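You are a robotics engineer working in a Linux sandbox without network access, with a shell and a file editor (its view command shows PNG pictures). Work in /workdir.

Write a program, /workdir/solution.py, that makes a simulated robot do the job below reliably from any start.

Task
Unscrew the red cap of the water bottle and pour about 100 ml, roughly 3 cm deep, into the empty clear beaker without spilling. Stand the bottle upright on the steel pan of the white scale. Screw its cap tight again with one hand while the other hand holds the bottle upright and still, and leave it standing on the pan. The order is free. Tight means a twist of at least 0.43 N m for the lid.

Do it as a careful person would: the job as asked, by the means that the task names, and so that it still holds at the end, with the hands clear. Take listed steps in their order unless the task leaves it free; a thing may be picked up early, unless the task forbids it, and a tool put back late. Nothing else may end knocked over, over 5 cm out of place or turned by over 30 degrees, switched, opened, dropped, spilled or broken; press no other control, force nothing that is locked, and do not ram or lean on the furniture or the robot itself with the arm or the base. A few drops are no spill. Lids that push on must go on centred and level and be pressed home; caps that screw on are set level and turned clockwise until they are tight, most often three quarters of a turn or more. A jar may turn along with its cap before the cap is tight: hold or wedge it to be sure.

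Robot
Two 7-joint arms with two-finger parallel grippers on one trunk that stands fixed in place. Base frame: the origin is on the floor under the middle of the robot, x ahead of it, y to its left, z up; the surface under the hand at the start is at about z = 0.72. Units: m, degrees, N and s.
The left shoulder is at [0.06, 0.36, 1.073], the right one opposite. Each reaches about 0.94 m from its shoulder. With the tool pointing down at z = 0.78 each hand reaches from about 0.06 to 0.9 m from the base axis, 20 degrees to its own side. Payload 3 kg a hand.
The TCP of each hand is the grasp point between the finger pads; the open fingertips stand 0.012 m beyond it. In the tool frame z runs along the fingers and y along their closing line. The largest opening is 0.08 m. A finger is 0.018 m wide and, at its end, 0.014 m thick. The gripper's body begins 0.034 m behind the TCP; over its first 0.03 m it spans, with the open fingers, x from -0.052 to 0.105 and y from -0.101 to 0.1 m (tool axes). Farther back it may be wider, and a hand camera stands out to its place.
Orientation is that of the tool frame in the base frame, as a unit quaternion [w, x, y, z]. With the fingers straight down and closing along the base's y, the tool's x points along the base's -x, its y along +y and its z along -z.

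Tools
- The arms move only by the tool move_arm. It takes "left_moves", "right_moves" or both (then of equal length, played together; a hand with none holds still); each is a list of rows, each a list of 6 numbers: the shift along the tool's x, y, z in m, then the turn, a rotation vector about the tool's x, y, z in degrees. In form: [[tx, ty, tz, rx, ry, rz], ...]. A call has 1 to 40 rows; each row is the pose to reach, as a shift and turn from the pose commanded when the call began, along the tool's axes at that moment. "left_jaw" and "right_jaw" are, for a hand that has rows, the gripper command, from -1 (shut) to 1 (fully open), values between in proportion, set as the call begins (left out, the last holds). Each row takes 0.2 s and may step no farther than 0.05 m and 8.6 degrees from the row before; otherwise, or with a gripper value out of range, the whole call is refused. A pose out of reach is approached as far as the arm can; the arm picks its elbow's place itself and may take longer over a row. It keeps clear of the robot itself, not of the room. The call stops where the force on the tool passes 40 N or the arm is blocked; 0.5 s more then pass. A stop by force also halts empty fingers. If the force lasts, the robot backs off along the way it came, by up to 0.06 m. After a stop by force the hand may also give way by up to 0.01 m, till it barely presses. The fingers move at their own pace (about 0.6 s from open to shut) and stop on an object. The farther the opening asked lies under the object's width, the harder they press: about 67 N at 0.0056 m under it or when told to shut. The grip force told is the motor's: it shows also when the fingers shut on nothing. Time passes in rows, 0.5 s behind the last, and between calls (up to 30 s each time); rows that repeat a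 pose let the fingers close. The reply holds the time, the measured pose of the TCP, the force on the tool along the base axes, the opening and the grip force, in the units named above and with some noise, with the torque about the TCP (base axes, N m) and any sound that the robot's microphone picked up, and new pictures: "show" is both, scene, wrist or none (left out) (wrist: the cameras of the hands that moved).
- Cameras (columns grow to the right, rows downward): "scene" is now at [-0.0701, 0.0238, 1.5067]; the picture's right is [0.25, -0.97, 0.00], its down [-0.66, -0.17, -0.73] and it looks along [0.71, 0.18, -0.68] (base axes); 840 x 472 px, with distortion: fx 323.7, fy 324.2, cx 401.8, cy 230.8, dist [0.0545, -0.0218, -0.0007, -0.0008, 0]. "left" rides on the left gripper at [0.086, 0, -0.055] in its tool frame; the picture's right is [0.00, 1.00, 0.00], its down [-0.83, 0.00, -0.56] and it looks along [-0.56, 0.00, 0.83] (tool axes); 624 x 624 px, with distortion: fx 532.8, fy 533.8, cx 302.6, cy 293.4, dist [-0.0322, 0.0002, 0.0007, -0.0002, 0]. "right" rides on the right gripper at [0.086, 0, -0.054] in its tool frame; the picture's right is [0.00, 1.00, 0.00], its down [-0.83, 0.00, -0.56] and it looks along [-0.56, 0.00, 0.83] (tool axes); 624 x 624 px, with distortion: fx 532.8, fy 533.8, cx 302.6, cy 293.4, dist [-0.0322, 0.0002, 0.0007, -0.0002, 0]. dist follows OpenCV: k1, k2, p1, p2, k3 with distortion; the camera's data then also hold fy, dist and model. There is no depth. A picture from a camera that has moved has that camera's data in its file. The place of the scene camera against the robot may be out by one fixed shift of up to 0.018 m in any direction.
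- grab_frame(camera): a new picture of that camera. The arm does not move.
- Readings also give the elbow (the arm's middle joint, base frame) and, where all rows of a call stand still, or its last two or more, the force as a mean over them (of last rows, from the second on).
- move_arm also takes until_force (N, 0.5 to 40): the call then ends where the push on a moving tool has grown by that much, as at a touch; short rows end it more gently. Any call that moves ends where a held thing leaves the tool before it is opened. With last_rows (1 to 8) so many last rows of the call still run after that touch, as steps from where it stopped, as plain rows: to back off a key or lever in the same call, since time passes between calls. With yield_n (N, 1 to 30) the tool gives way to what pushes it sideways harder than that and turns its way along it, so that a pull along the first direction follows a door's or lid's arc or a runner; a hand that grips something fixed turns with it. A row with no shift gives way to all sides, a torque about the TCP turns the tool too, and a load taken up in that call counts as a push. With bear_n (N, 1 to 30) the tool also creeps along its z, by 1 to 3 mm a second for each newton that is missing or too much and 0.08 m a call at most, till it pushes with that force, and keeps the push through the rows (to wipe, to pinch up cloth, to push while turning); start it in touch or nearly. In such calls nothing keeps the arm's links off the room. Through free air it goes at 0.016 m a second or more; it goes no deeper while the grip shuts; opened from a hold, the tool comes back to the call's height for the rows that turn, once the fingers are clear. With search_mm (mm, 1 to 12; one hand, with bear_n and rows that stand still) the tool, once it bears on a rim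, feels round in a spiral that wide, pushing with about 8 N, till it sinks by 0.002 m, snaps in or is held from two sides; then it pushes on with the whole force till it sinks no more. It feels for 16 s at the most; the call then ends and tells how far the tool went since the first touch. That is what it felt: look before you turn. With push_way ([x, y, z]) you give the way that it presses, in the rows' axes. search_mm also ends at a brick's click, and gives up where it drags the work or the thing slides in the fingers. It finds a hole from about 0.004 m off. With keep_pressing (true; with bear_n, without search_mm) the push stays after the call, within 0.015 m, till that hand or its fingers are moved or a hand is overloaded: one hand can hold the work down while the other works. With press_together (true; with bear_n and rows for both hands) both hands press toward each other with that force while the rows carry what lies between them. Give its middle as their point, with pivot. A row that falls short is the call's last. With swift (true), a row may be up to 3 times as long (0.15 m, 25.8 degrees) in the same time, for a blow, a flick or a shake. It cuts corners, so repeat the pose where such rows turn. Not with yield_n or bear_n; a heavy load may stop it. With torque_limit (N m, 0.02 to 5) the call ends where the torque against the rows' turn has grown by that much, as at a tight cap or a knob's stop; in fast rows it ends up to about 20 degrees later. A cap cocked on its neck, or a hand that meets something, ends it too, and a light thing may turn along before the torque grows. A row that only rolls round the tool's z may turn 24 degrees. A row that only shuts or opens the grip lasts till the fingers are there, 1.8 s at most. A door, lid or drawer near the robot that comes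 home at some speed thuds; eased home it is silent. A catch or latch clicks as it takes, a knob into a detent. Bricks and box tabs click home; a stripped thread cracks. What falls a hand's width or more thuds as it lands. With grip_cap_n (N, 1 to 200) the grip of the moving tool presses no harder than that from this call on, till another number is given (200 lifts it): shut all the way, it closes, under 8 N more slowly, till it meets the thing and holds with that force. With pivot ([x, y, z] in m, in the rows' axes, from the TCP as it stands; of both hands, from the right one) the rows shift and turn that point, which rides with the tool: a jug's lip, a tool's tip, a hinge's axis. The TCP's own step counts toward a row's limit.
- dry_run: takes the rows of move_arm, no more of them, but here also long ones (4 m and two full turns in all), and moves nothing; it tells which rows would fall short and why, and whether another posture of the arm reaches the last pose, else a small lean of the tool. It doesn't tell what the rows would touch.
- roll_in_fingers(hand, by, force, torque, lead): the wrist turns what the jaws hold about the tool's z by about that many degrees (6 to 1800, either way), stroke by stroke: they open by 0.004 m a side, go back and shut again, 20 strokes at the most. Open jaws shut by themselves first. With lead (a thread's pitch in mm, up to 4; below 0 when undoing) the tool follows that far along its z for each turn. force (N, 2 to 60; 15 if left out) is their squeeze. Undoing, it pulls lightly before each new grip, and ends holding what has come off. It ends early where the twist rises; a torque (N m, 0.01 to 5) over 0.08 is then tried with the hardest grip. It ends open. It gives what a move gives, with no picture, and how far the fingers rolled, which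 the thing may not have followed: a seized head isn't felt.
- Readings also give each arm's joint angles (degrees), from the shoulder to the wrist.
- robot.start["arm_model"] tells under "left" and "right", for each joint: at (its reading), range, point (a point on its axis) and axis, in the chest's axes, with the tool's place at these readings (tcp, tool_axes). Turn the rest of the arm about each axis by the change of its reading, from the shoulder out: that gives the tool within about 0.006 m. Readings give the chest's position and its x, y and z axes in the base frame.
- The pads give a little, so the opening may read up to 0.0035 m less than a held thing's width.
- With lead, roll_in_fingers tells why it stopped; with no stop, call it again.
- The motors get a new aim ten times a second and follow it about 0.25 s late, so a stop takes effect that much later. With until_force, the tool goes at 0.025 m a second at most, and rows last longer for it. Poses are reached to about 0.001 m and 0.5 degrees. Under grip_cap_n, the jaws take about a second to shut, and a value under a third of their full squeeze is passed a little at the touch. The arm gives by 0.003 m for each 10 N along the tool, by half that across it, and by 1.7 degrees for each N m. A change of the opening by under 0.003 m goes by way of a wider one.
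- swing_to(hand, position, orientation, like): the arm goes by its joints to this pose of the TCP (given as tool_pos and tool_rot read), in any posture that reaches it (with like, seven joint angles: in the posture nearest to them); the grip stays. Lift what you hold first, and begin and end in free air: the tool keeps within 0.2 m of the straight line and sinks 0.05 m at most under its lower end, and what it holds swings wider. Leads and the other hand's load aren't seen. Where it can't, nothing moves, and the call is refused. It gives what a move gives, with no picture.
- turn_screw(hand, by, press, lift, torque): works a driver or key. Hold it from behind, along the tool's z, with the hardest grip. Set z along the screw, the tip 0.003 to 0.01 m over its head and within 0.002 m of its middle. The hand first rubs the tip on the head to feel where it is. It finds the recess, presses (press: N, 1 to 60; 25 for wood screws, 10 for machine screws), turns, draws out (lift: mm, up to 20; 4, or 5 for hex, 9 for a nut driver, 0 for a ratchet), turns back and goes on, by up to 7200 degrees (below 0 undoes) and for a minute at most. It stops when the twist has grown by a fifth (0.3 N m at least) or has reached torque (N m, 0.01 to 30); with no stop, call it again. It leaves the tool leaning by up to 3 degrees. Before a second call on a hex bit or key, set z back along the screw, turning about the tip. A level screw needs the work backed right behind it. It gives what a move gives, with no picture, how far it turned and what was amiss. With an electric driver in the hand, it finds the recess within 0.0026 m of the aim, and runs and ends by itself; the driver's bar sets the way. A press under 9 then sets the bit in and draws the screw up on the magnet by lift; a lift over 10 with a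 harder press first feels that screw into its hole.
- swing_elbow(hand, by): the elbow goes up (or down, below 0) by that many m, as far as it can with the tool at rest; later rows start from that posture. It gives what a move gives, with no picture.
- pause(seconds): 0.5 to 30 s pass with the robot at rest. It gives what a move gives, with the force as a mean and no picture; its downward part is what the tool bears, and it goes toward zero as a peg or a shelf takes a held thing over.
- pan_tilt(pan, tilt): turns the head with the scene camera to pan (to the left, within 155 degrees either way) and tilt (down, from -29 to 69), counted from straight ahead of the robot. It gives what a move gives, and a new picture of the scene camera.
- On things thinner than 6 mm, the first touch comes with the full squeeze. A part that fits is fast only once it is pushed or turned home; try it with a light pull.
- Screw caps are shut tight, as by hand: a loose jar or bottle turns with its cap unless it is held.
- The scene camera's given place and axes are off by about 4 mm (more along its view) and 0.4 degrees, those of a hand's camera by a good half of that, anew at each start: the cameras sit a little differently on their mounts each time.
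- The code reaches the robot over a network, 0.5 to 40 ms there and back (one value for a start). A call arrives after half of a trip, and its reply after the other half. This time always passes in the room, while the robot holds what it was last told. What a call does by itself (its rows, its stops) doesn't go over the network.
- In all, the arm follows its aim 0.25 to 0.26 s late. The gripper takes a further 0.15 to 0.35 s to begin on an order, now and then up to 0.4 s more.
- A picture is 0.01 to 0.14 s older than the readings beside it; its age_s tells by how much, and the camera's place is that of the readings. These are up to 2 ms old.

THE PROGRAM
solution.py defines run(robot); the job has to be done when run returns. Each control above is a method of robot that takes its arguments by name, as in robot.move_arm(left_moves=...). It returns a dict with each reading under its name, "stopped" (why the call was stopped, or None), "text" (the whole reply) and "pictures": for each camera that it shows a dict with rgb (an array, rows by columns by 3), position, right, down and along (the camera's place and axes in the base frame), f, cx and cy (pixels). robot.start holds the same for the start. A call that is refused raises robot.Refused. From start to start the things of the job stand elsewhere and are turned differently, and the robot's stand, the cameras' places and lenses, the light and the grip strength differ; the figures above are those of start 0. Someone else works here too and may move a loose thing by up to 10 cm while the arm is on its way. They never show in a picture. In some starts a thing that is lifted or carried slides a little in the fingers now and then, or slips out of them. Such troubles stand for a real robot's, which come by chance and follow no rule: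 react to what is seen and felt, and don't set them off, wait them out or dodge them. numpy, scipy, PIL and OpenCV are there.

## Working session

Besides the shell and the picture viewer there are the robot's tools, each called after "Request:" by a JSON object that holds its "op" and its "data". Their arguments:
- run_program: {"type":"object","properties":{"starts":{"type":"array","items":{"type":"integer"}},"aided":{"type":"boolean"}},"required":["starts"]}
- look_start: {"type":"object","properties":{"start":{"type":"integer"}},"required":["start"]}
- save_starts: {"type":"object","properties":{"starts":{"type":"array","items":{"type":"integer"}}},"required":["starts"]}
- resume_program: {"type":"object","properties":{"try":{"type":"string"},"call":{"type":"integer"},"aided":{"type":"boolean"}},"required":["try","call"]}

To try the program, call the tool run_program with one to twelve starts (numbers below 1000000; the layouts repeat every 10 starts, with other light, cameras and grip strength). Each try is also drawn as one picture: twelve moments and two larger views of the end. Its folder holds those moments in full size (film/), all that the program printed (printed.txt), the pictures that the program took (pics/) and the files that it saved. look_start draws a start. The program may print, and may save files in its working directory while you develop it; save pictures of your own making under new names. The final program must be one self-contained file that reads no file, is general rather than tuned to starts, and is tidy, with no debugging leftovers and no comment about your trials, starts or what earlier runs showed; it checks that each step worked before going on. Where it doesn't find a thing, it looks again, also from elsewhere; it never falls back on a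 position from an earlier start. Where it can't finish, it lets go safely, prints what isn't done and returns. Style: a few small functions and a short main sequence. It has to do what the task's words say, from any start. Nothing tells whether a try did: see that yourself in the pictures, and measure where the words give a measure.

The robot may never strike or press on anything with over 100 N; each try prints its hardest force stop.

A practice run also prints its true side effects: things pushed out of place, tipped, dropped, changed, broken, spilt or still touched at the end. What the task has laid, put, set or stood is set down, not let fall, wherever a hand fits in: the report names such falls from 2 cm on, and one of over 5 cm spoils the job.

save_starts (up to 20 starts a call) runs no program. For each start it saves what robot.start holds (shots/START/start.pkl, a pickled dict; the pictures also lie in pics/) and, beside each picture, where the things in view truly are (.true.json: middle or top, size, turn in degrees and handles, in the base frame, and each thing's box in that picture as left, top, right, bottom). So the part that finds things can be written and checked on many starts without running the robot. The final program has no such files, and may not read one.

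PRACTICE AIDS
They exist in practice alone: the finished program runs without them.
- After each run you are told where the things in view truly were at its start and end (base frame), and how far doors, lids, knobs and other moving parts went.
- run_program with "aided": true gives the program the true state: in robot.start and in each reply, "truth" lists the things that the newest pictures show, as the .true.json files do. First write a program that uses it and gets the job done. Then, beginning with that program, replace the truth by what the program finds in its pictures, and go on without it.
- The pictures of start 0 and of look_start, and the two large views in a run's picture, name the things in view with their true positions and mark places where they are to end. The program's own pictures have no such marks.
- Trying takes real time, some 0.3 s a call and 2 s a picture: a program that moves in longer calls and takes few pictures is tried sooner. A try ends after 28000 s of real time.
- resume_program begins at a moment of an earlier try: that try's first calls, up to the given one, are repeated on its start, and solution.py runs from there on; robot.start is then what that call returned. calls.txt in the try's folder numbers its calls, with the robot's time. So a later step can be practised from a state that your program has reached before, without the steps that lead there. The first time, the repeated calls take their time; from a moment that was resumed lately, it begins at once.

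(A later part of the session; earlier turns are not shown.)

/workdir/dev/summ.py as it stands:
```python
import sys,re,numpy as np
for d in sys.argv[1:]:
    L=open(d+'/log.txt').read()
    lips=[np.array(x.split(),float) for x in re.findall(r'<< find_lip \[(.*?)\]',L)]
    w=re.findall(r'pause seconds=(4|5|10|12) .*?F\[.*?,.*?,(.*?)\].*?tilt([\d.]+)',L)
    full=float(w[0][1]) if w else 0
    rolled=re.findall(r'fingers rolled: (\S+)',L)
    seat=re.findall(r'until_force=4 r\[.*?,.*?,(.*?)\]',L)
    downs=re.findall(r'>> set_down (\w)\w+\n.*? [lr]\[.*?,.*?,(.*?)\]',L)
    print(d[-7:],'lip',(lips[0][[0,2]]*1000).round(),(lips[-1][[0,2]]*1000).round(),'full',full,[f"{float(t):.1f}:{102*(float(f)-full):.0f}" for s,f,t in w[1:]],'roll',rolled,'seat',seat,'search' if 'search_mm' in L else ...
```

```bash
cd /workdir/dev; cat p_plan.py p_move.py
```

```text
# ---------------------------------------------------------------- planning

class Bench:
    """Where the things of the job stand, and a map of everything else on the bench."""
    STEP = 0.004

    def __init__(self, pictures, bottle, beaker, scale):
        self.bottle, self.beaker, (self.pan, self.scale_yaw) = bottle, beaker, scale
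        self.bottle_open, self.heading, self.full_weight, self.poured = False, None, None, 0.0
        grid = level_grid(*AREA, self.STEP, BENCH)
        bare = np.any([bare_bench(picture, grid) for picture in pictures], axis=0)
        patches = ndimage.label(ndimage.binary_opening(bare, iterations=2))[0]
        bare = patches == np.bincount(patches[patches > 0]).argmax()
        self.front = front_edge(pictures[:2])
        free = (bare | (grid[..., 0] < self.front + 0.02) | (apart(grid, bottle) < 0.075)
                | (apart(grid, beaker) < 0.06) | (self.from_scale(grid) < 0.03))
        clutter = ndimage.binary_opening(~free, iterations=3)
        self.from_clutter = self.STEP * ndimage.distance_transform_edt(~clutter)

    def from_scale(self, points):
        local = (points - self.pan) @ turn(UP, self.scale_yaw)
        return np.linalg.norm((abs(local[..., :2] - [0, -0.03]) - [0.085, 0.11]).clip(0), axis=-1)

    def ground(self, point):
        """The place under a point, on the bench or on the scale."""
        return at_height(point, BENCH + (PAN_HEIGHT if self.from_scale(point) == 0 else 0))

    def gap(self, poses, balls):
        """The least distance from balls (x, y, z, radius in the tool frame) to any thing."""
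        points = np.array([position + balls[:, :3] @ rotation.T for position, rotation in poses])
        cells = np.moveaxis((points[..., :2] - AREA[0]) / self.STEP, -1, 0)
        things = [(ndimage.map_coordinates(self.from_clutter, cells, order=0, mode="nearest"),
                   CLUTTER_HEIGHT), (self.from_scale(points), PAN_HEIGHT),
                  ((apart(points, self.beaker) - 0.038).clip(0), RIM_HEIGHT)]
        return min((np.hypot(level, (points[..., 2] - BENCH - top).clip(0)) - balls[:, 3]).min()
                   for level, top in things)

    def lift_needed(self, start, end, balls):
        """The lowest lift above the bench with which the way between two poses is clear."""
        way = [start] + between(start, end)
        return next((lift for lift in LIFTS[:-1]
                     if self.gap([(p + lift * UP, r) for p, r in way], balls) > 0.02), LIFTS[-1])


def side_grip(foot, heading):
    return foot + GRIP_HEIGHT * UP - GRIP_SHORT * toward(heading), from_the_side(heading)


def top_grip(foot, heading):
    return foot + CAP_GRIP_HEIGHT * UP, from_above(heading)


def stance(position, heading):
    """How far the left hand is from its shoulder, and how far it points off the arm's line."""
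    arm = position - SHOULDER["left"]
    return np.linalg.norm(arm[:2]), heading - bearing(arm)


class Pour:
    """A way to tip the bottle over the beaker, to the left of the hand's heading."""

    def __init__(self, beaker, heading, drop, lift):
        self.heading, self.drop, self.lift = heading, drop, lift
        self.lip = np.array([MOUTH_HEIGHT - GRIP_HEIGHT, -MOUTH_RADIUS, GRIP_SHORT])
        self.upright, self.forward = from_the_side(heading), toward(heading + 90)
        self.aim = beaker + (RIM_HEIGHT + drop) * UP + 0.003 * self.forward

    def pose(self, tilt):
        near = self.aim - self.upright @ turn(UP, -max(tilt, 85)) @ self.lip
        away = at_height(near - 0.045 * self.forward, BENCH + MOUTH_HEIGHT - self.lip[0] + self.lift)
        return near + (away - near) * np.clip((70 - tilt) / 40, 0, 1), self.upright @ turn(UP, -tilt)

    def poses(self, first, last):
        return [self.pose(tilt) for tilt in np.linspace(first, last, 2 + int(abs(last - first) / 5))]

    def cost(self, bench):
        reach, angle = stance(self.pose(92)[0], self.heading)
        easy = np.interp(reach, [0.27, 0.35, 0.45, 0.5, 0.6, 0.8], [-75, -58, -42, -34, -28, -22])
        gap = min(bench.gap(self.poses(0, 70), LADEN),
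                  bench.gap(self.poses(70, 97), LADEN[:-2]))
        strain = abs(angle - easy) / 10 + max(0, easy - angle - 15) / 2
        return strain + 60 * self.drop + 8 * self.lift + 400 * max(0, 0.018 - gap)


def best_pour(bench):
    ways = [Pour(bench.beaker, heading, drop, lift) for heading in range(-130, 21, 5)
            for drop in (0.025, 0.04, 0.055, 0.07) for lift in LIFTS[1:]]
    return min(ways, key=lambda pour: pour.cost(bench))


def spot_cost(bench, foot, heading, pour):
    """How awkward it is to open the bottle at this spot; infinite where the hands do not fit."""
    if not 0.36 < apart(foot, SHOULDER["right"]) < 0.77:
        return np.inf
    grip = side_grip(foot, heading)
    reach, angle = stance(grip[0], heading)
    wrist = apart(grip[0] - (RUN_UP + 0.21) * toward(heading), SHOULDER["left"])
    if reach > 0.72 or wrist < 0.29 or not -85 < angle < -28:
        return np.inf
    run_up = [(grip[0] - back * toward(heading), grip[1]) for back in (0, RUN_UP / 2, RUN_UP)]
    gap = min(bench.gap(run_up, HAND), bench.gap([grip], BODY))
    if gap < 0.015:
        return np.inf
    position, rotation = pour.pose(0)
    lift = bench.lift_needed(grip, (at_height(position, grip[0][2]), rotation), LADEN)
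    tight = np.array([0.045 - gap, 0.34 - wrist, bench.front + 0.1 - foot[0],
                      apart(foot, SHOULDER["right"]) - 0.7]).clip(0) @ [10, 3, 3, 3]
    return (tight + 2 * lift + apart(grip[0], position)
            + (abs(heading - pour.heading) + abs(angle + 50)) / 400)


def work_spot(bench, within=np.inf):
    """Where the bottle is to stand while both hands work on it, and the left hand's heading."""
    pour, choices = best_pour(bench), []
    grid = level_grid((bench.front + 0.055, -0.4), (0.85, 0.45), 0.02, BENCH).reshape(-1, 3)
    for foot in [bench.bottle, *grid[apart(grid, bench.bottle) < within]]:
        cost, heading = min((spot_cost(bench, foot, h, pour), h) for h in range(-120, -19, 10))
        if cost < np.inf and foot is not bench.bottle:
            lift = bench.lift_needed(top_grip(bench.bottle, 0), top_grip(foot, 0), HANGING)
            cost += 0.25 + 0.3 * apart(foot, bench.bottle) + 2 * lift
        choices.append((cost, foot, heading))
    cost, foot, heading = min(choices, key=lambda choice: choice[0])
    if cost == np.inf:
        raise Trouble("there is no room on the bench for both hands")
    return foot, heading


def places(bench, side):
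    """Places on the bench that a hand reaches from above."""
    grid = level_grid((bench.front + 0.045, -0.4), (0.8, 0.4), 0.04, BENCH).reshape(-1, 3)
    return grid[abs(apart(grid, SHOULDER[side]) - 0.52) < 0.22]


def detour(bench, side, target):
    """The place by way of which the hanging bottle keeps lowest on its way to a target."""
    def cost(place):
        ends = [top_grip(at_height(end, BENCH), 0) for end in (bench.bottle, target)]
        return sum(apart(place, end[0]) * (0.03 + bench.lift_needed(top_grip(place, 0), end, HANGING))
                   for end in ends)
    return min([at_height(target, BENCH), *places(bench, side)], key=cost)


# ---------------------------------------------------------------- moving

class Hand:
    """One arm with its gripper and camera. Both hands share the newest readings."""

    def __init__(self, robot, side, readings):
        self.robot, self.side, self.readings = robot, side, readings
        self.hang = None  # while the hand bears the bottle: how far its foot is under the TCP

    def __getitem__(self, name):
        return self.readings[f"{self.side}_{name}"]

    @property
    def pose(self):
        rotation = Rotation.from_quat(np.roll(self["tool_rot"], -1))
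        return np.array(self["tool_pos"]), rotation.as_matrix()

    @property
    def sideways(self):
        return self.pose[1][2, 2] > -0.5

    @property
    def tilt(self):
        """How far a bottle that is held from the side leans."""
        return np.degrees(np.arccos(np.clip(self.pose[1][2, 0], -1, 1)))

    def outward(self, point):
        return bearing(point - SHOULDER[self.side])

    def above(self, foot, twist=0):
        """The grip from above on the cap of a bottle, with an easy turn of the wrist."""
        return top_grip(foot, self.outward(foot) + 35 * INWARD[self.side] + twist)

    def misses(self, pose):
        return np.linalg.norm(self.pose[0] - pose[0])

    def holds(self, width):
        return self["grip_force"] > 5 and abs(self["gripper_width"] - width) < 0.007

    def do(self, control, **arguments):
        """Use a control of the robot; tells why it stopped, or None."""
        try:
            self.readings.update(getattr(self.robot, control)(**arguments))
        except self.robot.Refused as refusal:
            raise Trouble(f"a move of the {self.side} arm was refused: {refusal}") from refusal
        return self.readings["stopped"]

    def play(self, rows, **options):
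        return self.do("move_arm", **{f"{self.side}_moves": np.array(rows, float).tolist()}, **options)

    def rows(self, poses):
        position, rotation = self.pose
        return [[*(p - position) @ rotation,
                 *Rotation.from_matrix(rotation.T @ r).as_rotvec(degrees=True)] for p, r in poses]

    def go(self, *poses, step=0.035, degrees=7.0):
        """Move through the poses in free air, as far as the arm reaches."""
        way = [pose for start, end in zip([self.pose, *poses], poses)
               for pose in between(start, end, step, degrees)]
        for first in range(0, len(way), 24):
            part = way[first:first + 24]
            stopped = self.play(self.rows(part + part[-1:] * 2))
            if stopped:
                raise Trouble(f"the {self.side} arm was stopped: {stopped}")
            if self.misses(part[-1]) > 0.01:
                break

    def settle(self, pose):
        """Move to a pose and correct what is missing."""
        for _ in range(3):
            if self.misses(pose) > 0.001:
                self.go(pose, step=0.02)
        if self.misses(pose) > 0.004:
            raise Trouble(f"the {self.side} arm does not reach far enough")

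    def touches(self, pose, force, step=0.005):
        """Move slowly toward a pose; True if something was met on the way."""
        way = between(self.pose, pose, max(step, self.misses(pose) / 36))
        return self.play(self.rows(way + [pose]), until_force=force) is not None

    def rise(self, z):
        position, rotation = self.pose
        if position[2] < z - 0.005:
            self.go((at_height(position, z), rotation))

    def travel(self, pose):
        """Go to a pose by way of a height that clears the bottle, unwinding the wrist if need be."""
        z = min(max(pose[0][2], self.pose[0][2]), HIGH)
        roll = -45 - self["joint angles"][6]
        if abs(roll) > 95:
            self.rise(z)
            self.play([[0, 0, 0, 0, 0, a] for a in np.linspace(0, roll, 3 + int(abs(roll) / 15))[1:]])
        self.go(*[(at_height(p, max(p[2], z)), r) for p, r in (self.pose, pose)], pose)

    def swing(self, pose, posture):
        self.rise(HIGH)
        quaternion = np.roll(Rotation.from_matrix(pose[1]).as_quat(), 1)
        self.do("swing_to", hand=self.side, position=pose[0].tolist(),
                orientation=quaternion.tolist(), like=posture)

    def park(self):
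        pose = np.array([0.36, -0.52 * INWARD[self.side], HIGH]), from_above(0)
        if self.sideways:
            self.swing(pose, TOP_POSTURE)
        elif self.misses(pose) > 0.02:
            self.travel(pose)

    def open(self):
        if self["gripper_width"] < 0.078:
            self.play([[0] * 6] * 4, grip_cap_n=200, **{f"{self.side}_jaw": 1})

    def shut(self, force):
        self.play([[0] * 6] * 9, grip_cap_n=force, **{f"{self.side}_jaw": -1})

    def load(self, seconds):
        """The weight that the hand bears, in N."""
        self.do("pause", seconds=seconds)
        return -self["mean force"][2]

    def look(self):
        return self.robot.grab_frame(camera=self.side)["pictures"][self.side]
```

```bash
cd /workdir/dev; cat p_job.py
```

```text
# ---------------------------------------------------------------- looking for things

def survey(left, right):
    """Look over the bench from several sides until the bottle, beaker and scale are found."""
    pictures = []
    for stations in STATIONS:
        for hand, (x, y, heading) in zip((left, right), stations):
            hand.travel((np.array([x, y, 1.22]), from_above(heading)))
            pictures.append(hand.look())
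        if len(pictures) >= 4:
            bottles = [foot for picture in pictures for foot in find_caps(picture)]
            beaker, scale = find_beaker(pictures), find_scale(pictures[::-1])
            if bottles and beaker is not None and scale:
                return Bench(pictures, np.median(bottles, axis=0), beaker, scale)
    raise Trouble("the bottle, the beaker or the scale is not to be seen")


def search(hand, name, target, distance, find):
    """Look down at a target, if need be from other sides, until find(picture) gives something."""
    for twist, farther in (30, 0), (65, 0), (-10, 0), (45, 0.1), (-45, 0.1):
        rotation = from_above(hand.outward(target) + INWARD[hand.side] * twist) @ turn([0, 1, 0], -8)
        hand.travel((target - rotation @ (CAMERA + (distance + farther) * CAMERA_AXIS), rotation))
        found = find(hand.look())
        if found is not None:
            return found
    raise Trouble(f"the {name} is no longer to be seen")


def find_bottle(picture, bench, reach):
    """The bottle's foot near its last known place, from the cap or else the neck's ring; or None."""
    if bench.bottle_open:
        shift = find_ring(picture, bench.bottle + circles(RING), np.eye(3)[:2], reach)
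        return None if shift is None else bench.bottle + shift
    feet = [foot for foot in find_caps(picture, bench.bottle[2]) if apart(foot, bench.bottle) < reach]
    return min(feet, key=lambda foot: apart(foot, bench.bottle), default=None)


def beaker_near(picture, guess):
    return find_beaker([picture], guess - 0.17, guess + 0.17, 0.001)


def find_lip(picture, pose, lip):
    """Where the bottle's lip is in the tool frame, from the red ring behind it."""
    ring = circles(RING)[:, [2, 0, 1]] + lip + [-MOUTH_HEIGHT, MOUTH_RADIUS, 0]
    shift = find_ring(picture, pose[0] + ring @ pose[1].T, pose[1].T[[0, 2]], 0.035)
    if shift is None:
        raise Trouble("the bottle's mouth is not to be seen")
    return lip + shift @ pose[1]


def measure_bottle(hand, bench):
    """Place the bottle by two close views whose camera errors cancel; the hand ends above it."""
    for twists in (-45, 45), (-75, 15), (-15, 75):
        feet, turns = [], []
        for twist in twists:
            hand.travel(hand.above(bench.bottle + HOVER * UP, twist))
            feet.append(find_bottle(hand.look(), bench, 0.025))
            turns.append(hand.pose[1][:2, :2])
        if all(foot is not None for foot in feet):
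            error = np.linalg.solve(turns[0] - turns[1], (feet[0] - feet[1])[:2])
            if np.linalg.norm(error) < 0.009:
                bench.bottle = feet[0] - [*turns[0] @ error, 0]
                return
        bench.bottle = search(hand, "upright bottle", bench.bottle + 0.23 * UP, 0.3,
                              lambda picture: find_bottle(picture, bench, 0.16))
    raise Trouble("the bottle's neck cannot be made out")


# ---------------------------------------------------------------- handling the bottle

def grip_cap(hand, foot):
    """Close the fingers on the cap from above."""
    hand.go(hand.above(foot + 0.03 * UP))
    if hand.touches(hand.above(foot), 5):
        raise Trouble("the fingers do not get round the cap")
    hand.settle(hand.above(foot))
    hand.shut(22)
    if not hand.holds(CAP_WIDTH):
        raise Trouble("the fingers missed the cap")


def grip_body(left, foot, heading):
    """Close the left hand round the bottle, softly enough not to crush it."""
    position, rotation = side_grip(foot, heading)
    behind = (position - left.pose[0]) @ toward(heading)
    left.settle((position - behind * toward(heading), rotation))
    if behind > 0.005 and left.touches((position, rotation), 3):
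        raise Trouble("the fingers do not get round the bottle")
    left.settle((position, rotation))
    left.shut(35)
    if not left.holds(BODY_WIDTH):
        raise Trouble("the fingers missed the bottle")


def move_bottle(hand, bench, *poses):
    """Take the upright bottle over the poses, each leg as low as the things around allow."""
    balls, height, least = (LADEN, GRIP_HEIGHT, 0.04) if hand.sideways else (HANGING, CAP_GRIP_HEIGHT, 0)
    way = []
    for leg in zip([hand.pose, *poses], poses):
        lift = bench.lift_needed(*[(at_height(p, BENCH + height), r) for p, r in leg], balls)
        start, end = [(at_height(p, BENCH + hand.hang + max(lift, least)), r) for p, r in leg]
        way += [start, start, end]
    hand.go(*way, step=0.017, degrees=4)
    if hand.misses(way[-1]) > 0.006 or hand["gripper_width"] < 0.02:
        raise Trouble("the bottle did not get there")


def set_down(hand, bench):
    """Lower the bottle until it stands, and open the fingers."""
    position, rotation = hand.pose
    if not hand.touches((at_height(position, BENCH + hand.hang - 0.012), rotation), 3, step=0.003):
        raise Trouble("the bottle finds nothing to stand on")
    foot = position + GRIP_SHORT * rotation[:, 2]
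    raised = hand.pose[0][2] - hand.hang > BENCH + PAN_HEIGHT / 2
    bench.bottle, hand.hang = bench.ground(foot) if raised else at_height(foot, BENCH), None
    hand.open()


def put_back(hand, bench):
    """Stand the bottle where it was taken up, or elsewhere if that place is no longer free."""
    if hand.sideways and bench.gap([side_grip(bench.bottle, bench.heading)], LADEN) < 0.005:
        bench.bottle, bench.heading = work_spot(bench)
    pose = side_grip(bench.bottle, bench.heading) if hand.sideways else hand.above(bench.bottle)
    move_bottle(hand, bench, pose)
    set_down(hand, bench)


def carry(left, right, bench, target):
    """Take the closed bottle by its cap, with the nearer hand, and stand it at the target."""
    ends = np.array([bench.bottle, target])
    hand, other = sorted((left, right), key=lambda each: apart(ends, SHOULDER[each.side]).max())
    other.park()
    measure_bottle(hand, bench)
    by_way_of = detour(bench, hand.side, target)
    grip_cap(hand, bench.bottle)
    hand.hang = CAP_GRIP_HEIGHT
    move_bottle(hand, bench, hand.above(by_way_of), hand.above(target))
    set_down(hand, bench)
    hand.rise(bench.bottle[2] + CAP_GRIP_HEIGHT + HOVER)


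def come_beside(left, right, bench):
    """Have the bottle stand where both hands reach it, and bring the open left hand beside it."""
    spot, bench.heading = work_spot(bench, 0.015 if bench.bottle_open else np.inf)
    if apart(spot, bench.bottle) > 0.015:
        carry(left, right, bench, spot)
    right.park()
    position, rotation = side_grip(bench.bottle - RUN_UP * toward(bench.heading), bench.heading)
    left.swing((at_height(position, HIGH), rotation), SIDE_POSTURE)
    left.go((at_height(position, 1.04), rotation))
    if find_bottle(left.look(), bench, 0.015) is None:
        left.park()
        measure_bottle(min(left, right, key=lambda h: apart(bench.bottle, SHOULDER[h.side])), bench)
        raise Trouble("the bottle has been moved")
    left.go((position, rotation), step=0.025)


def take_hold(left, right, bench):
    """Hold the standing bottle with the left hand; the right hand ends above it."""
    if not left.sideways:
        come_beside(left, right, bench)
    expected = bench.bottle
    measure_bottle(right, bench)
    if apart(bench.bottle, expected) > 0.02:
        raise Trouble("the bottle has been moved")
    grip_body(left, bench.bottle, bench.heading)


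def let_go(left, right, bench):
    """Stand the bottle down and take the hands off it; a loose cap stays in the right hand."""
    for hand in left, right:
        if hand.hang and hand["gripper_width"] < 0.02:
            bench.bottle, hand.hang = bench.ground(hand.pose[0]), None
        if hand.hang:
            put_back(hand, bench)
    for hand in right, left:
        if not (bench.bottle_open and hand.holds(CAP_WIDTH)):
            hand.open()
        position, rotation = hand.pose
        back = RUN_UP - apart(position, bench.bottle)
        if hand.sideways and back > 0.01:
            hand.go((position - back * rotation[:, 2], rotation), step=0.015)
        hand.park()


# ---------------------------------------------------------------- the cap

def twist(right, by, torque, until):
    """Turn the cap until the robot reports the given end; tells the degrees that it took."""
    rolled = 0
    for _ in range(3):
        right.do("roll_in_fingers", hand="right", by=by, force=40, torque=torque, lead=3 * by / abs(by))
        rolled += right.readings["fingers rolled"]
        if until in right.readings["text"]:
            return rolled
    raise Trouble(f"the cap does not turn as it should: {right.readings['stopped']}")


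def unscrew(right, bench):
    grip_cap(right, bench.bottle)
    twist(right, -900, 2, "come off")
    bench.bottle_open = True
    right.rise(BENCH + CAP_GRIP_HEIGHT + HOVER)


def seat_cap(right, bench):
    """Lower the cap over the neck, feeling round for it if it meets the rim."""
    measure_bottle(right, bench)
    if not right.holds(CAP_WIDTH):
        raise Trouble("the cap has left the hand")
    right.settle(right.above(bench.bottle + 0.028 * UP))
    right.touches(right.above(bench.bottle - 0.004 * UP), 4, step=0.003)
    if right.pose[0][2] > BENCH + CAP_GRIP_HEIGHT + 0.008:
        right.play([[0] * 6] * 3, bear_n=6, search_mm=5)
    if right.pose[0][2] > BENCH + CAP_GRIP_HEIGHT + 0.013:
        raise Trouble("the cap does not go over the neck")
    bench.bottle_open = False


def lay_cap_down(right, bench):
    """Leave the loose cap on the freest place of the bench."""
    def room(place):
        return min(bench.gap([top_grip(place, 0)], HANGING), apart(place, bench.bottle) - 0.12)
    position, rotation = right.above(max(places(bench, "right"), key=room))
    right.travel((at_height(position, BENCH + 0.05), rotation))
    right.touches((at_height(position, BENCH), rotation), 3, step=0.003)
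    right.open()
    right.park()


# ---------------------------------------------------------------- pouring

def bring_over(left, right, bench):
    """Lift the open bottle, bring it next to the beaker and weigh it; tells the way to pour."""
    for _ in range(3):
        bench.beaker = search(right, "beaker", bench.beaker + RIM_HEIGHT * UP, 0.42,
                              lambda picture: beaker_near(picture, bench.beaker))
        pour, left.hang = best_pour(bench), GRIP_HEIGHT
        move_bottle(left, bench, pour.pose(0))
        left.settle(pour.pose(0))
        weight = left.load(12)
        if not 1.5 < weight < 8:
            raise Trouble("the bottle does not hang free in the hand")
        bench.full_weight = bench.full_weight or weight
        seen = beaker_near(right.look(), bench.beaker)
        if seen is not None and apart(seen, bench.beaker) < 0.007:
            return pour
    raise Trouble("the beaker does not stay in place")


def tip(left, pour, tilt):
    """Tip the bottle on about its lip, in small steps at the end, as the wrist moves by jerks."""
    for _ in range(15):
        if left.tilt > tilt - 0.2:
            return
        position, rotation = left.pose
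        astray = (pour.aim - position) @ rotation - pour.lip
        row = [*astray * (np.linalg.norm(astray) > 0.003), 0, 0, -max(tilt - left.tilt - 0.5, 0.25)]
        if left.play(np.outer([1 / 3, 2 / 3, 1], row), pivot=pour.lip.tolist()):
            break
    raise Trouble("the bottle cannot be tipped far enough")


def meter_out(left, right, bench, pour):
    """Tip the bottle bit by bit until it is lighter by the water wanted."""
    pour.lip = find_lip(right.look(), left.pose, pour.lip)
    left.settle(pour.pose(left.tilt + 2))
    for seconds in [4] + [10] * 15:
        picture = right.look()
        seen = beaker_near(picture, bench.beaker)
        if seen is not None and apart(seen, bench.beaker) > 0.007:
            bench.beaker = seen
            raise Trouble("the beaker has been moved")
        pour.lip = find_lip(picture, left.pose, pour.lip)
        tip(left, pour, left.tilt + np.clip((WATER - bench.poured) / ML_PER_DEGREE, 0.3, 2.3))
        left.load(2.5)
        bench.poured = ML_PER_NEWTON * (bench.full_weight - left.load(seconds))
        if bench.poured > WATER - 9:
            return
    raise Trouble("too little water comes out")


# ---------------------------------------------------------------- the job

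def open_the_bottle(left, right, bench):
    take_hold(left, right, bench)
    unscrew(right, bench)


def pour_the_water(left, right, bench):
    if bench.poured > WATER - 9:
        return
    if not left.holds(BODY_WIDTH):
        take_hold(left, right, bench)
    pour = bring_over(left, right, bench)
    try:
        brink = np.interp(bench.full_weight, [3.4, 5.0], [85, 60])
        left.go(*pour.poses(0, brink), step=0.015, degrees=5.5)
        meter_out(left, right, bench, pour)
    finally:
        left.go(*pour.poses(left.tilt, 0), step=0.015, degrees=5.5)
        left.hang = MOUTH_HEIGHT - pour.lip[0]
    put_back(left, bench)


def close_the_bottle(left, right, bench):
    take_hold(left, right, bench)
    if not bench.bottle_open:
        unscrew(right, bench)
    seat_cap(right, bench)
    if twist(right, 900, TIGHT, "rose to the torque") < 120:
        raise Trouble("the cap jams on the neck")
    let_go(left, right, bench)


def stand_it_on_the_pan(left, right, bench):
    for _ in range(4):
        bench.pan, bench.scale_yaw = search(right, "scale", bench.pan + 0.12 * UP, 0.42,
                                            lambda picture: find_scale([picture]))
        foot = find_bottle(right.look(), bench, 0.02) if bench.bottle[2] > BENCH else None
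        if foot is not None and apart(foot, bench.pan) < 0.036:
            return right.park()
        nearer = np.clip(apart(bench.pan, SHOULDER["right"]) - 0.76, 0, 0.025)
        carry(left, right, bench, bench.pan - nearer * toward(right.outward(bench.pan)))
        left.park()
    raise Trouble("the bottle does not stay on the pan")


def persist(step, left, right, bench):
    """Do a step; after trouble, stand the bottle down and begin the step again."""
    for tries_left in 3, 2, 1, 0:
        try:
            return step(left, right, bench)
        except Trouble as trouble:
            print(f"While trying to {step.__name__.replace('_', ' ')}: {trouble}.")
            let_go(left, right, bench)
    if bench.bottle_open and right.holds(CAP_WIDTH):
        lay_cap_down(right, bench)
    raise Trouble("four tries failed")


def run(robot):
    readings = dict(robot.start)
    left, right = Hand(robot, "left", readings), Hand(robot, "right", readings)
    steps = [open_the_bottle, pour_the_water, close_the_bottle, stand_it_on_the_pan]
    try:
        bench = survey(left, right)
        while steps:
            persist(steps[0], left, right, bench)
            steps.pop(0)
        print(f"Done, with {bench.poured:.0f} ml poured by weight.")
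    except Trouble as trouble:
        print(f"Not done ({trouble}):", ", ".join(step.__name__.replace("_", " ") for step in steps))
```

```bash
cd /workdir/dev; ls ../runs | tail -20; python3 summ.py ../runs/027_* | cut -c1-260; cat lg.sh; cat depth.py; cat harness.py
```

```text
024_start22
024_start28
024_start29
025_start22
026_start33
026_start34
026_start36
026_start37
027_start37
027_start40
027_start41
027_start42
027_start43
027_start44
027_start45
027_start46
027_start48
027_start49
027_start55
027_start57
start37 lip [134.   2.] [134.   1.] full -3.16 ['89.0:21', '91.3:71', '92.3:109'] roll ['-370.0', '257.0'] seat ['0.9725'] search [('l', '0.954'), ('l', '0.8309'), ('r', '0.9934')] None: 4 heard [] []
start40 lip [130.   9.] [130.   9.] full -3.23 ['89.6:58', '91.0:95'] roll ['-370.0', '262.0'] seat ['0.958']  [('l', '0.954'), ('l', '0.8305'), ('r', '0.993')] None: 1 heard [] []
start41 lip [132.   3.] [132.   3.] full -3.23 ['89.1:30', '91.2:75', '91.8:106'] roll ['-370.0', '261.0'] seat ['0.9566']  [('l', '0.8307'), ('r', '0.9935')] None: 1 heard [] []
start42 lip [113.   6.] [113.   6.] full -3.17 ['89.4:51', '91.1:97'] roll ['-360.0', '246.0'] seat ['0.9729'] search [('l', '0.9536'), ('l', '0.8465'), ('r', '0.994')] None: 3 heard [] []
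start43 lip [134.   5.] [134.   5.] full -3.22 ['89.6:36', '91.8:103'] roll ['-360.0', '261.0'] seat ['0.9581']  [('l', '0.9545'), ('l', '0.8304'), ('r', '0.9936')] None: 1 heard [] []
start44 lip [132.   5.] [132.   5.] full -3.2 ['88.9:-3', '91.4:83', '91.8:93'] roll ['-360.0', '261.0'] seat ['0.9568']  [('l', '0.8308'), ('r', '0.9939')] None: 1 heard [] []
start45 lip [129.   8.] [129.   8.] full -3.25 ['89.1:33', '91.1:68', '92.1:112'] roll ['-340.0', '261.0'] seat ['0.9728'] search [('l', '0.831'), ('r', '0.9941')] None: 2 heard [] []
start46 lip [132.   5.] [132.   5.] full -3.27 ['89.5:39', '91.4:94'] roll ['-340.0', '261.0'] seat ['0.9575']  [('l', '0.9538'), ('l', '0.8293'), ('r', '0.9934')] None: 3 heard [] []
start48 lip [99.  3.] [99.  3.] full -3.27 ['89.2:41', '91.3:92'] roll ['-360.0', '247.0'] seat ['0.9581']  [('l', '0.9538'), ('l', '0.8657'), ('r', '0.9933')] None: 3 heard [] []
start49 lip [133.   5.] [132.   4.] full -3.26 ['89.2:19', '91.7:102'] roll ['-360.0', '261.0'] seat ['0.9726'] search [('l', '0.9542'), ('l', '0.8292'), ('r', '0.9935')] None: 1 heard [] []
start55 lip [132.   5.] [132.   5.] full -3.17 ['89.3:36', '91.4:87', '91.8:101'] roll ['-340.0', '261.0'] seat ['0.9567']  [('l', '0.8305'), ('r', '0.9946')] None: 3 heard [] []
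start57 lip [118.   6.] [117.   7.] full -3.18 ['89.4:12', '92.0:82', '92.6:113'] roll ['-370.0', '252.0'] seat ['0.976'] search [('l', '0.9545'), ('l', '0.844'), ('r', '0.9932')] None: 1 heard [] []
#!/bin/sh
# lg.sh dir from to : compact log
sed -n "${2:-1},${3:-9999}p" /workdir/runs/$1/log.txt | grep -v "grab_" | sed -e 's/grip_cap_n/cap/; s/ ((0.0165.*//; s/, .foot_top_z.*//; s/the force on the tool changed by as much as was asked.*/TOUCH/' | cut -c1-${4:-200}
exec(open('p_head.py').read()+open('p_see.py').read())
import sys,pickle,glob
ims=[]
for d in sys.argv[1:]:
    try: p,c=pickle.load(open(d+'/beaker.pkl','rb'))
    except Exception: continue
    b=find_beaker([p],c-0.1,c+0.1,0.001); b=at_height(c,BENCH) if b is None else b
    u,v=project(p,b+0.047*UP).astype(int); S=3
    im=cv2.resize(p['rgb'][v-105:v+105,u-80:u+80],None,fx=S,fy=S,interpolation=cv2.INTER_CUBIC).astype(float)
    lo,hi=np.percentile(im,[2,99.8]); im=((im-lo)/(hi-lo)*255).clip(0,255).astype(np.uint8)
    side=np.cross(p['along'],UP); side/=np.linalg.norm(side)
    for h in range(0,6):
        for sg in(-1,1):
            a,e=[tuple(((project(p,b+sg*r*side+(0.002+h/100)*UP)-[u-80,v-105]+.5)*S).astype(int).tolist()) for r in(.036,.042)]
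            cv2.line(im,a,e,(255,0,0),1); cv2.putText(im,str(h),(e[0]+3 if e[0]>a[0] else e[0]-14,e[1]+5),0,.5,(255,0,0),1)
    cv2.putText(im,d[-7:],(5,20),0,.6,(255,0,0),2); ims.append(im)
n=6 if len(ims)>4 else len(ims)
while len(ims)%n: ims.append(ims[0]*0)
m=np.vstack([np.hstack([i[:430] for i in ims[k:k+n]]) for k in range(0,len(ims),n)])
cv2.imwrite('/tmp/m.png',cv2.resize(m[:,:,::-1],None,fx=min(1,1700/m.shape[1]),fy=min(1,1700/m.shape[1]),interpolation=cv2.INTER_AREA))


# ================================================================ development harness
import functools, traceback
np.set_printoptions(precision=4, suppress=True, linewidth=200)
_log = open("log.txt", "w")
def _p(*a): print(*a, file=_log, flush=True)
def _f(x):
    if isinstance(x, np.ndarray): return str(x.round(4)) if x.size < 5 else "arr"
    if isinstance(x, (tuple, list)): return "(" + ",".join(map(_f, x[:3])) + ")"
    if isinstance(x, Pour): return f"Pour(h={x.heading},drop={x.drop},lift={x.lift})"
    if isinstance(x, Hand): return x.side
    if isinstance(x, (float, np.floating)): return f"{x:.4g}"
    if isinstance(x, (int, str, type(None))): return str(x)
    return "."
def _wrap(name, enter):
    fn = globals()[name]
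    @functools.wraps(fn)
    def w(*a, **k):
        if enter: _p(">>", name, *[_f(x) for x in a if _f(x) != "."])
        r = fn(*a, **k)
        if r is not None or not enter: _p("<<", name, _f(r))
        return r
    globals()[name] = w
import types, re
_first = survey.__code__.co_firstlineno
for _n, _v in list(globals().items()):
    if isinstance(_v, types.FunctionType) and not _n.startswith("_") and _n not in ("run",) and _v.__code__.co_filename == _f.__code__.co_filename:
        if _v.__code__.co_firstlineno >= _first: _wrap(_n, not _n.startswith(("find", "closed_", "open_", "beaker_near")))
_wrap("work_spot", False); _wrap("detour", False)
class _Proxy:
    def __init__(s, robot):
        s.r, s.start, s.Refused, s.n, s.seen, s.side = robot, robot.start, robot.Refused, 0, {}, "left"; s.last = robot.start
    def __getattr__(s, name):
        def call(**k):
            r = getattr(s.r, name)(**k); s.n += 1; s.last = r if name != "grab_frame" else s.last
            if name == "roll_in_fingers" and "fingers rolled" not in r:
                _p("NO KEY", list(r)); r["fingers rolled"] = float(re.search(r"fingers rolled: (\S+)", r["text"]).group(1))
            side = k.get("hand") or ("left" if "left_moves" in k else "right" if "right_moves" in k else None)
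            s.side = side = side or s.side
            opts = {a: (len(b) if a.endswith("moves") else b) for a, b in k.items() if a not in ("hand", "position", "orientation", "like")}
            opts = " ".join(f"{a.replace('_moves','').replace('left','L').replace('right','R')}={_f(b)}" for a, b in opts.items())
            if name == "dry_run": _p(f"{s.n} dry_run", {a: b for a, b in r.items() if a != "pictures"}); return r
            line = f"{s.n} t{r.get('clock',0):.0f} {name[:5]} {opts}"
            if name != "grab_frame":
                F = r.get(side + "_mean force", r[side + "_wrist_force"])
                line += f" {side[0]}{r[side+'_tool_pos']} F{F} w{r[side+'_gripper_width']}/{r[side+'_grip_force']:.0f}"
                if "pivot" in k or name == "pause": line += f" tilt{Hand(None, side, r).tilt:.2f}"
                if name != "pause": line += f" q{[round(q) for q in r[side+'_joint angles']]}"
                if name == "roll_in_fingers" or "torque_limit" in k: line += f" T{r[side+'_torque']}"
            extra = [l for l in r.get("text","").split("\n") if l and not l.startswith(("left_", "right_", "chest", "head pan", "clock", "picture", "truth")) and "joints allow" not in l]
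            if name != "grab_frame" and extra: line += " !! " + " | ".join(extra)[:330]
            _p(line.replace(", ", ","))
            for th in r.get("truth") or []:
                key = th["name"]
                if key in ("lid", "deionised water bottle", "lab beaker", "top of the scale pan"):
                    c = np.array(th.get("centre", th.get("top")))
                    s.seen.setdefault("now", {})[key] = c
                    if key not in s.seen or np.linalg.norm(c - s.seen[key]) > 0.0015:
                        s.seen[key] = c
                        _p("      TRUE", key[-10:], c, th.get("yaw"), th.get("tilt"))
            return r
        return call
def print(*a, _print=print, **k):
    _print(*a, **k)
    if not k: _print("PRINT", *a, file=_log, flush=True)
_run = run
def _after(px):
    c = px.seen.get("now", {}).get("lab beaker")
    if c is None: return
    right = Hand(px, "right", dict(px.last)); left = Hand(px, "left", right.readings)
    hand = left
    rot = from_above(hand.outward(c) - 0) @ turn([0, 1, 0], -30)
    target = at_height(c, BENCH + 0.04)
    pose = target - rot @ (CAMERA + 0.33 * CAMERA_AXIS), rot
    hand.travel(pose); pic = hand.look()
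    import pickle; pickle.dump((pic, c), open("beaker.pkl", "wb"))
def run(robot):
    px = _Proxy(robot)
    try: _run(px)
    except Exception: _p(traceback.format_exc()); raise
    try: _after(px)
    except Exception: _p(traceback.format_exc())
```

```bash
cd /workdir/dev; sed -i 's/^    u,v=project(p,b+0.047\*UP).astype(int); S=3$/    u,v=project(p,b+0.047*UP).astype(int); S=3\n    if not (80<u<544 and 105<v<519): print("skip",d,u,v); continue/' depth.py; rm -f /tmp/m.png; python3 depth.py ../runs/027_*; grep -n "bring_over" ../runs/027_start48/log.txt; n=$(grep -n ">> bring_over" ../runs/027_start48/log.txt | head -1 | cut -d: -f1); ./lg.sh 027_start48 $n $((n+70)) 190
```

```text
skip ../runs/027_start49 278 76
78:>> bring_over left right
94:<< bring_over Pour(h=-60,drop=0.025,lift=0.075)
>> bring_over left right
>> search right beaker [0.84   0.0615 0.814 ] 0.42
39 t116 move_ R=5 r[0.633,0.0171,1.0844] F[-0.18,0.12,0.59] w0.0336/24 q[-2,32,47,82,-24,76,-202]
      TRUE lid [0.633 0.018 1.085] 43.0 0
40 t119 move_ R=12 r[0.6345,0.0175,1.0842] F[1.2,-0.5,-0.3] w0.0336/24 q[15,27,23,82,-11,74,-55]
41 t122 move_ R=10 r[0.7405,-0.1006,1.0843] F[0.19,0.02,0.19] w0.0336/24 q[8,30,16,77,-4,67,-36]
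      TRUE lid [ 0.74  -0.101  1.085] -148.0 7
<< beaker_near [0.839  0.0605 0.72  ]
<< search [0.839  0.0605 0.72  ]
>> move_bottle left ([ 0.6849 -0.0238  0.905 ],arr)
43 t126 move_ L=13 l[0.685,-0.0241,0.9047] F[0.51,-0.18,-3.16] w0.0699/33 q[12,40,13,107,135,59,16]
      TRUE ter bottle [ 0.687 -0.027  0.882] 63.0 0
44 t138 pause seconds=12 l[0.685,-0.024,0.9047] F[0.0,0.06,-3.27] w0.0699/32 tilt0.32
<< beaker_near [0.839  0.0605 0.72  ]
<< bring_over Pour(h=-60,drop=0.025,lift=0.075)
46 t143 move_ L=21 l[0.7238,-0.0015,0.8403] F[0.07,0.12,-2.98] w0.0699/32 q[1,55,23,96,125,56,98]
      TRUE ter bottle [ 0.706 -0.016  0.839] 113.0 85
>> meter_out left right Pour(h=-60,drop=0.025,lift=0.075)
<< find_lip [ 0.0994 -0.013   0.0031]
48 t145 move_ L=4 l[0.7531,0.0143,0.8469] F[0.27,0.14,-3.19] w0.0699/32 q[1,56,22,91,122,55,105]
      TRUE ter bottle [0.735 0.    0.846] 116.0 87
<< beaker_near None
<< find_lip [ 0.0992 -0.013   0.0032]
>> tip left Pour(h=-60,drop=0.025,lift=0.075) 89.35
50 t146 move_ L=3 pivot=(0.09916,-0.013,0.00323) l[0.7533,0.0146,0.8508] F[0.4,-0.5,-3.3] w0.0699/32 tilt89.22 q[1,56,21,91,122,56,107]
      TRUE ter bottle [0.736 0.    0.85 ] 119.0 89
51 t149 pause seconds=2.5 l[0.7536,0.0147,0.8505] F[-0.06,-0.03,-2.8] w0.0699/32 tilt89.18
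52 t154 pause seconds=4 l[0.7536,0.0147,0.8505] F[-0.05,-0.1,-2.87] w0.0699/32 tilt89.18
<< beaker_near None
<< find_lip [ 0.0994 -0.013   0.0032]
>> tip left Pour(h=-60,drop=0.025,lift=0.075) 91.03
54 t155 move_ L=3 pivot=(0.09941,-0.013,0.003167) l[0.754,0.0149,0.8523] F[-0.2,0.7,-1.8] w0.0699/33 tilt90.23 q[1,55,21,91,122,55,109]
      TRUE ter bottle [0.737 0.    0.853] 121.0 90
55 t156 move_ L=3 pivot=(0.09941,-0.013,0.003167) l[0.7545,0.0149,0.8531] F[0.1,-0.7,-3.2] w0.0699/33 tilt90.67 q[1,55,21,91,122,55,109]
56 t157 move_ L=3 pivot=(0.09941,-0.013,0.003167) l[0.7543,0.015,0.8537] F[-1.0,-0.4,-2.7] w0.0699/32 tilt90.81 q[1,55,21,91,122,55,109]
57 t159 move_ L=3 pivot=(0.09941,-0.013,0.003167) l[0.7544,0.015,0.8542] F[0.2,0.9,-3.0] w0.0699/33 tilt91.26 q[1,55,21,91,122,55,110]
      TRUE ter bottle [0.737 0.    0.855] 122.0 91
58 t162 pause seconds=2.5 l[0.7544,0.015,0.8542] F[0.09,0.01,-2.58] w0.0699/32 tilt91.26
59 t172 pause seconds=10 l[0.7544,0.015,0.8542] F[0.0,-0.05,-2.37] w0.0699/32 tilt91.26
60 t177 move_ L=22 l[0.7145,-0.0074,0.938] F[0.11,0.08,-2.36] w0.0701/31 q[11,39,12,104,132,58,22]
      TRUE ter bottle [ 0.716 -0.011  0.915] 64.0 1
>> put_back left
>> move_bottle left ([0.6323 0.0224 0.83  ],arr)
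61 t180 move_ L=12 l[0.6309,0.0224,0.9032] F[-0.21,-0.24,-2.19] w0.069/33 q[7,35,12,118,122,68,19]
      TRUE ter bottle [0.633 0.017 0.88 ] 59.0 1
>> set_down left
62 t184 move_ L=19 until_force=3 l[0.6319,0.0221,0.8657] F[0.0,0.1,-1.5] w0.069/33 q[7,40,11,116,122,70,16] !! stopped in row 16 (left hand): TOUCH
      TRUE ter bottle [0.634 0.017 0.842] 59.0 1
63 t186 move_ L=4 cap=200 L_jaw=1 l[0.632,0.0224,0.8653] F[-0.05,0.3,-0.59] w0.08/0 q[7,40,11,116,122,70,16]
      TRUE ter bottle [0.634 0.02  0.842] 59.0 0
>> persist left right
>> close_the_bottle left right
>> take_hold left right
>> measure_bottle right
64 t189 move_ R=12 r[0.6316,0.0182,1.0095] F[0.17,0.09,0.15] w0.0336/24 q[23,28,13,90,-6,63,13]
      TRUE lid [0.631 0.018 1.01 ] 178.0 1
<< find_bottle [0.6336 0.0193 0.72  ]
66 t193 move_ R=17 r[0.6325,0.0187,1.0087] F[-0.29,-0.12,0.18] w0.0336/25 q[12,30,26,89,-14,64,-71]
      TRUE lid [0.633 0.018 1.009] -93.0 1
<< find_bottle [0.6342 0.0185 0.72  ]
>> grip_body left [0.6343 0.0192 0.72  ] -70
68 t194 move_ L=4 l[0.6334,0.0227,0.8303] F[0.08,0.08,0.08] w0.08/0 q[7,46,11,113,121,71,14]
69 t197 move_ L=9 cap=35 L_jaw=-1 l[0.6332,0.0224,0.8304] F[-0.61,0.38,2.04] w0.0684/30 q[7,46,11,113,121,71,14]
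>> seat_cap right
```

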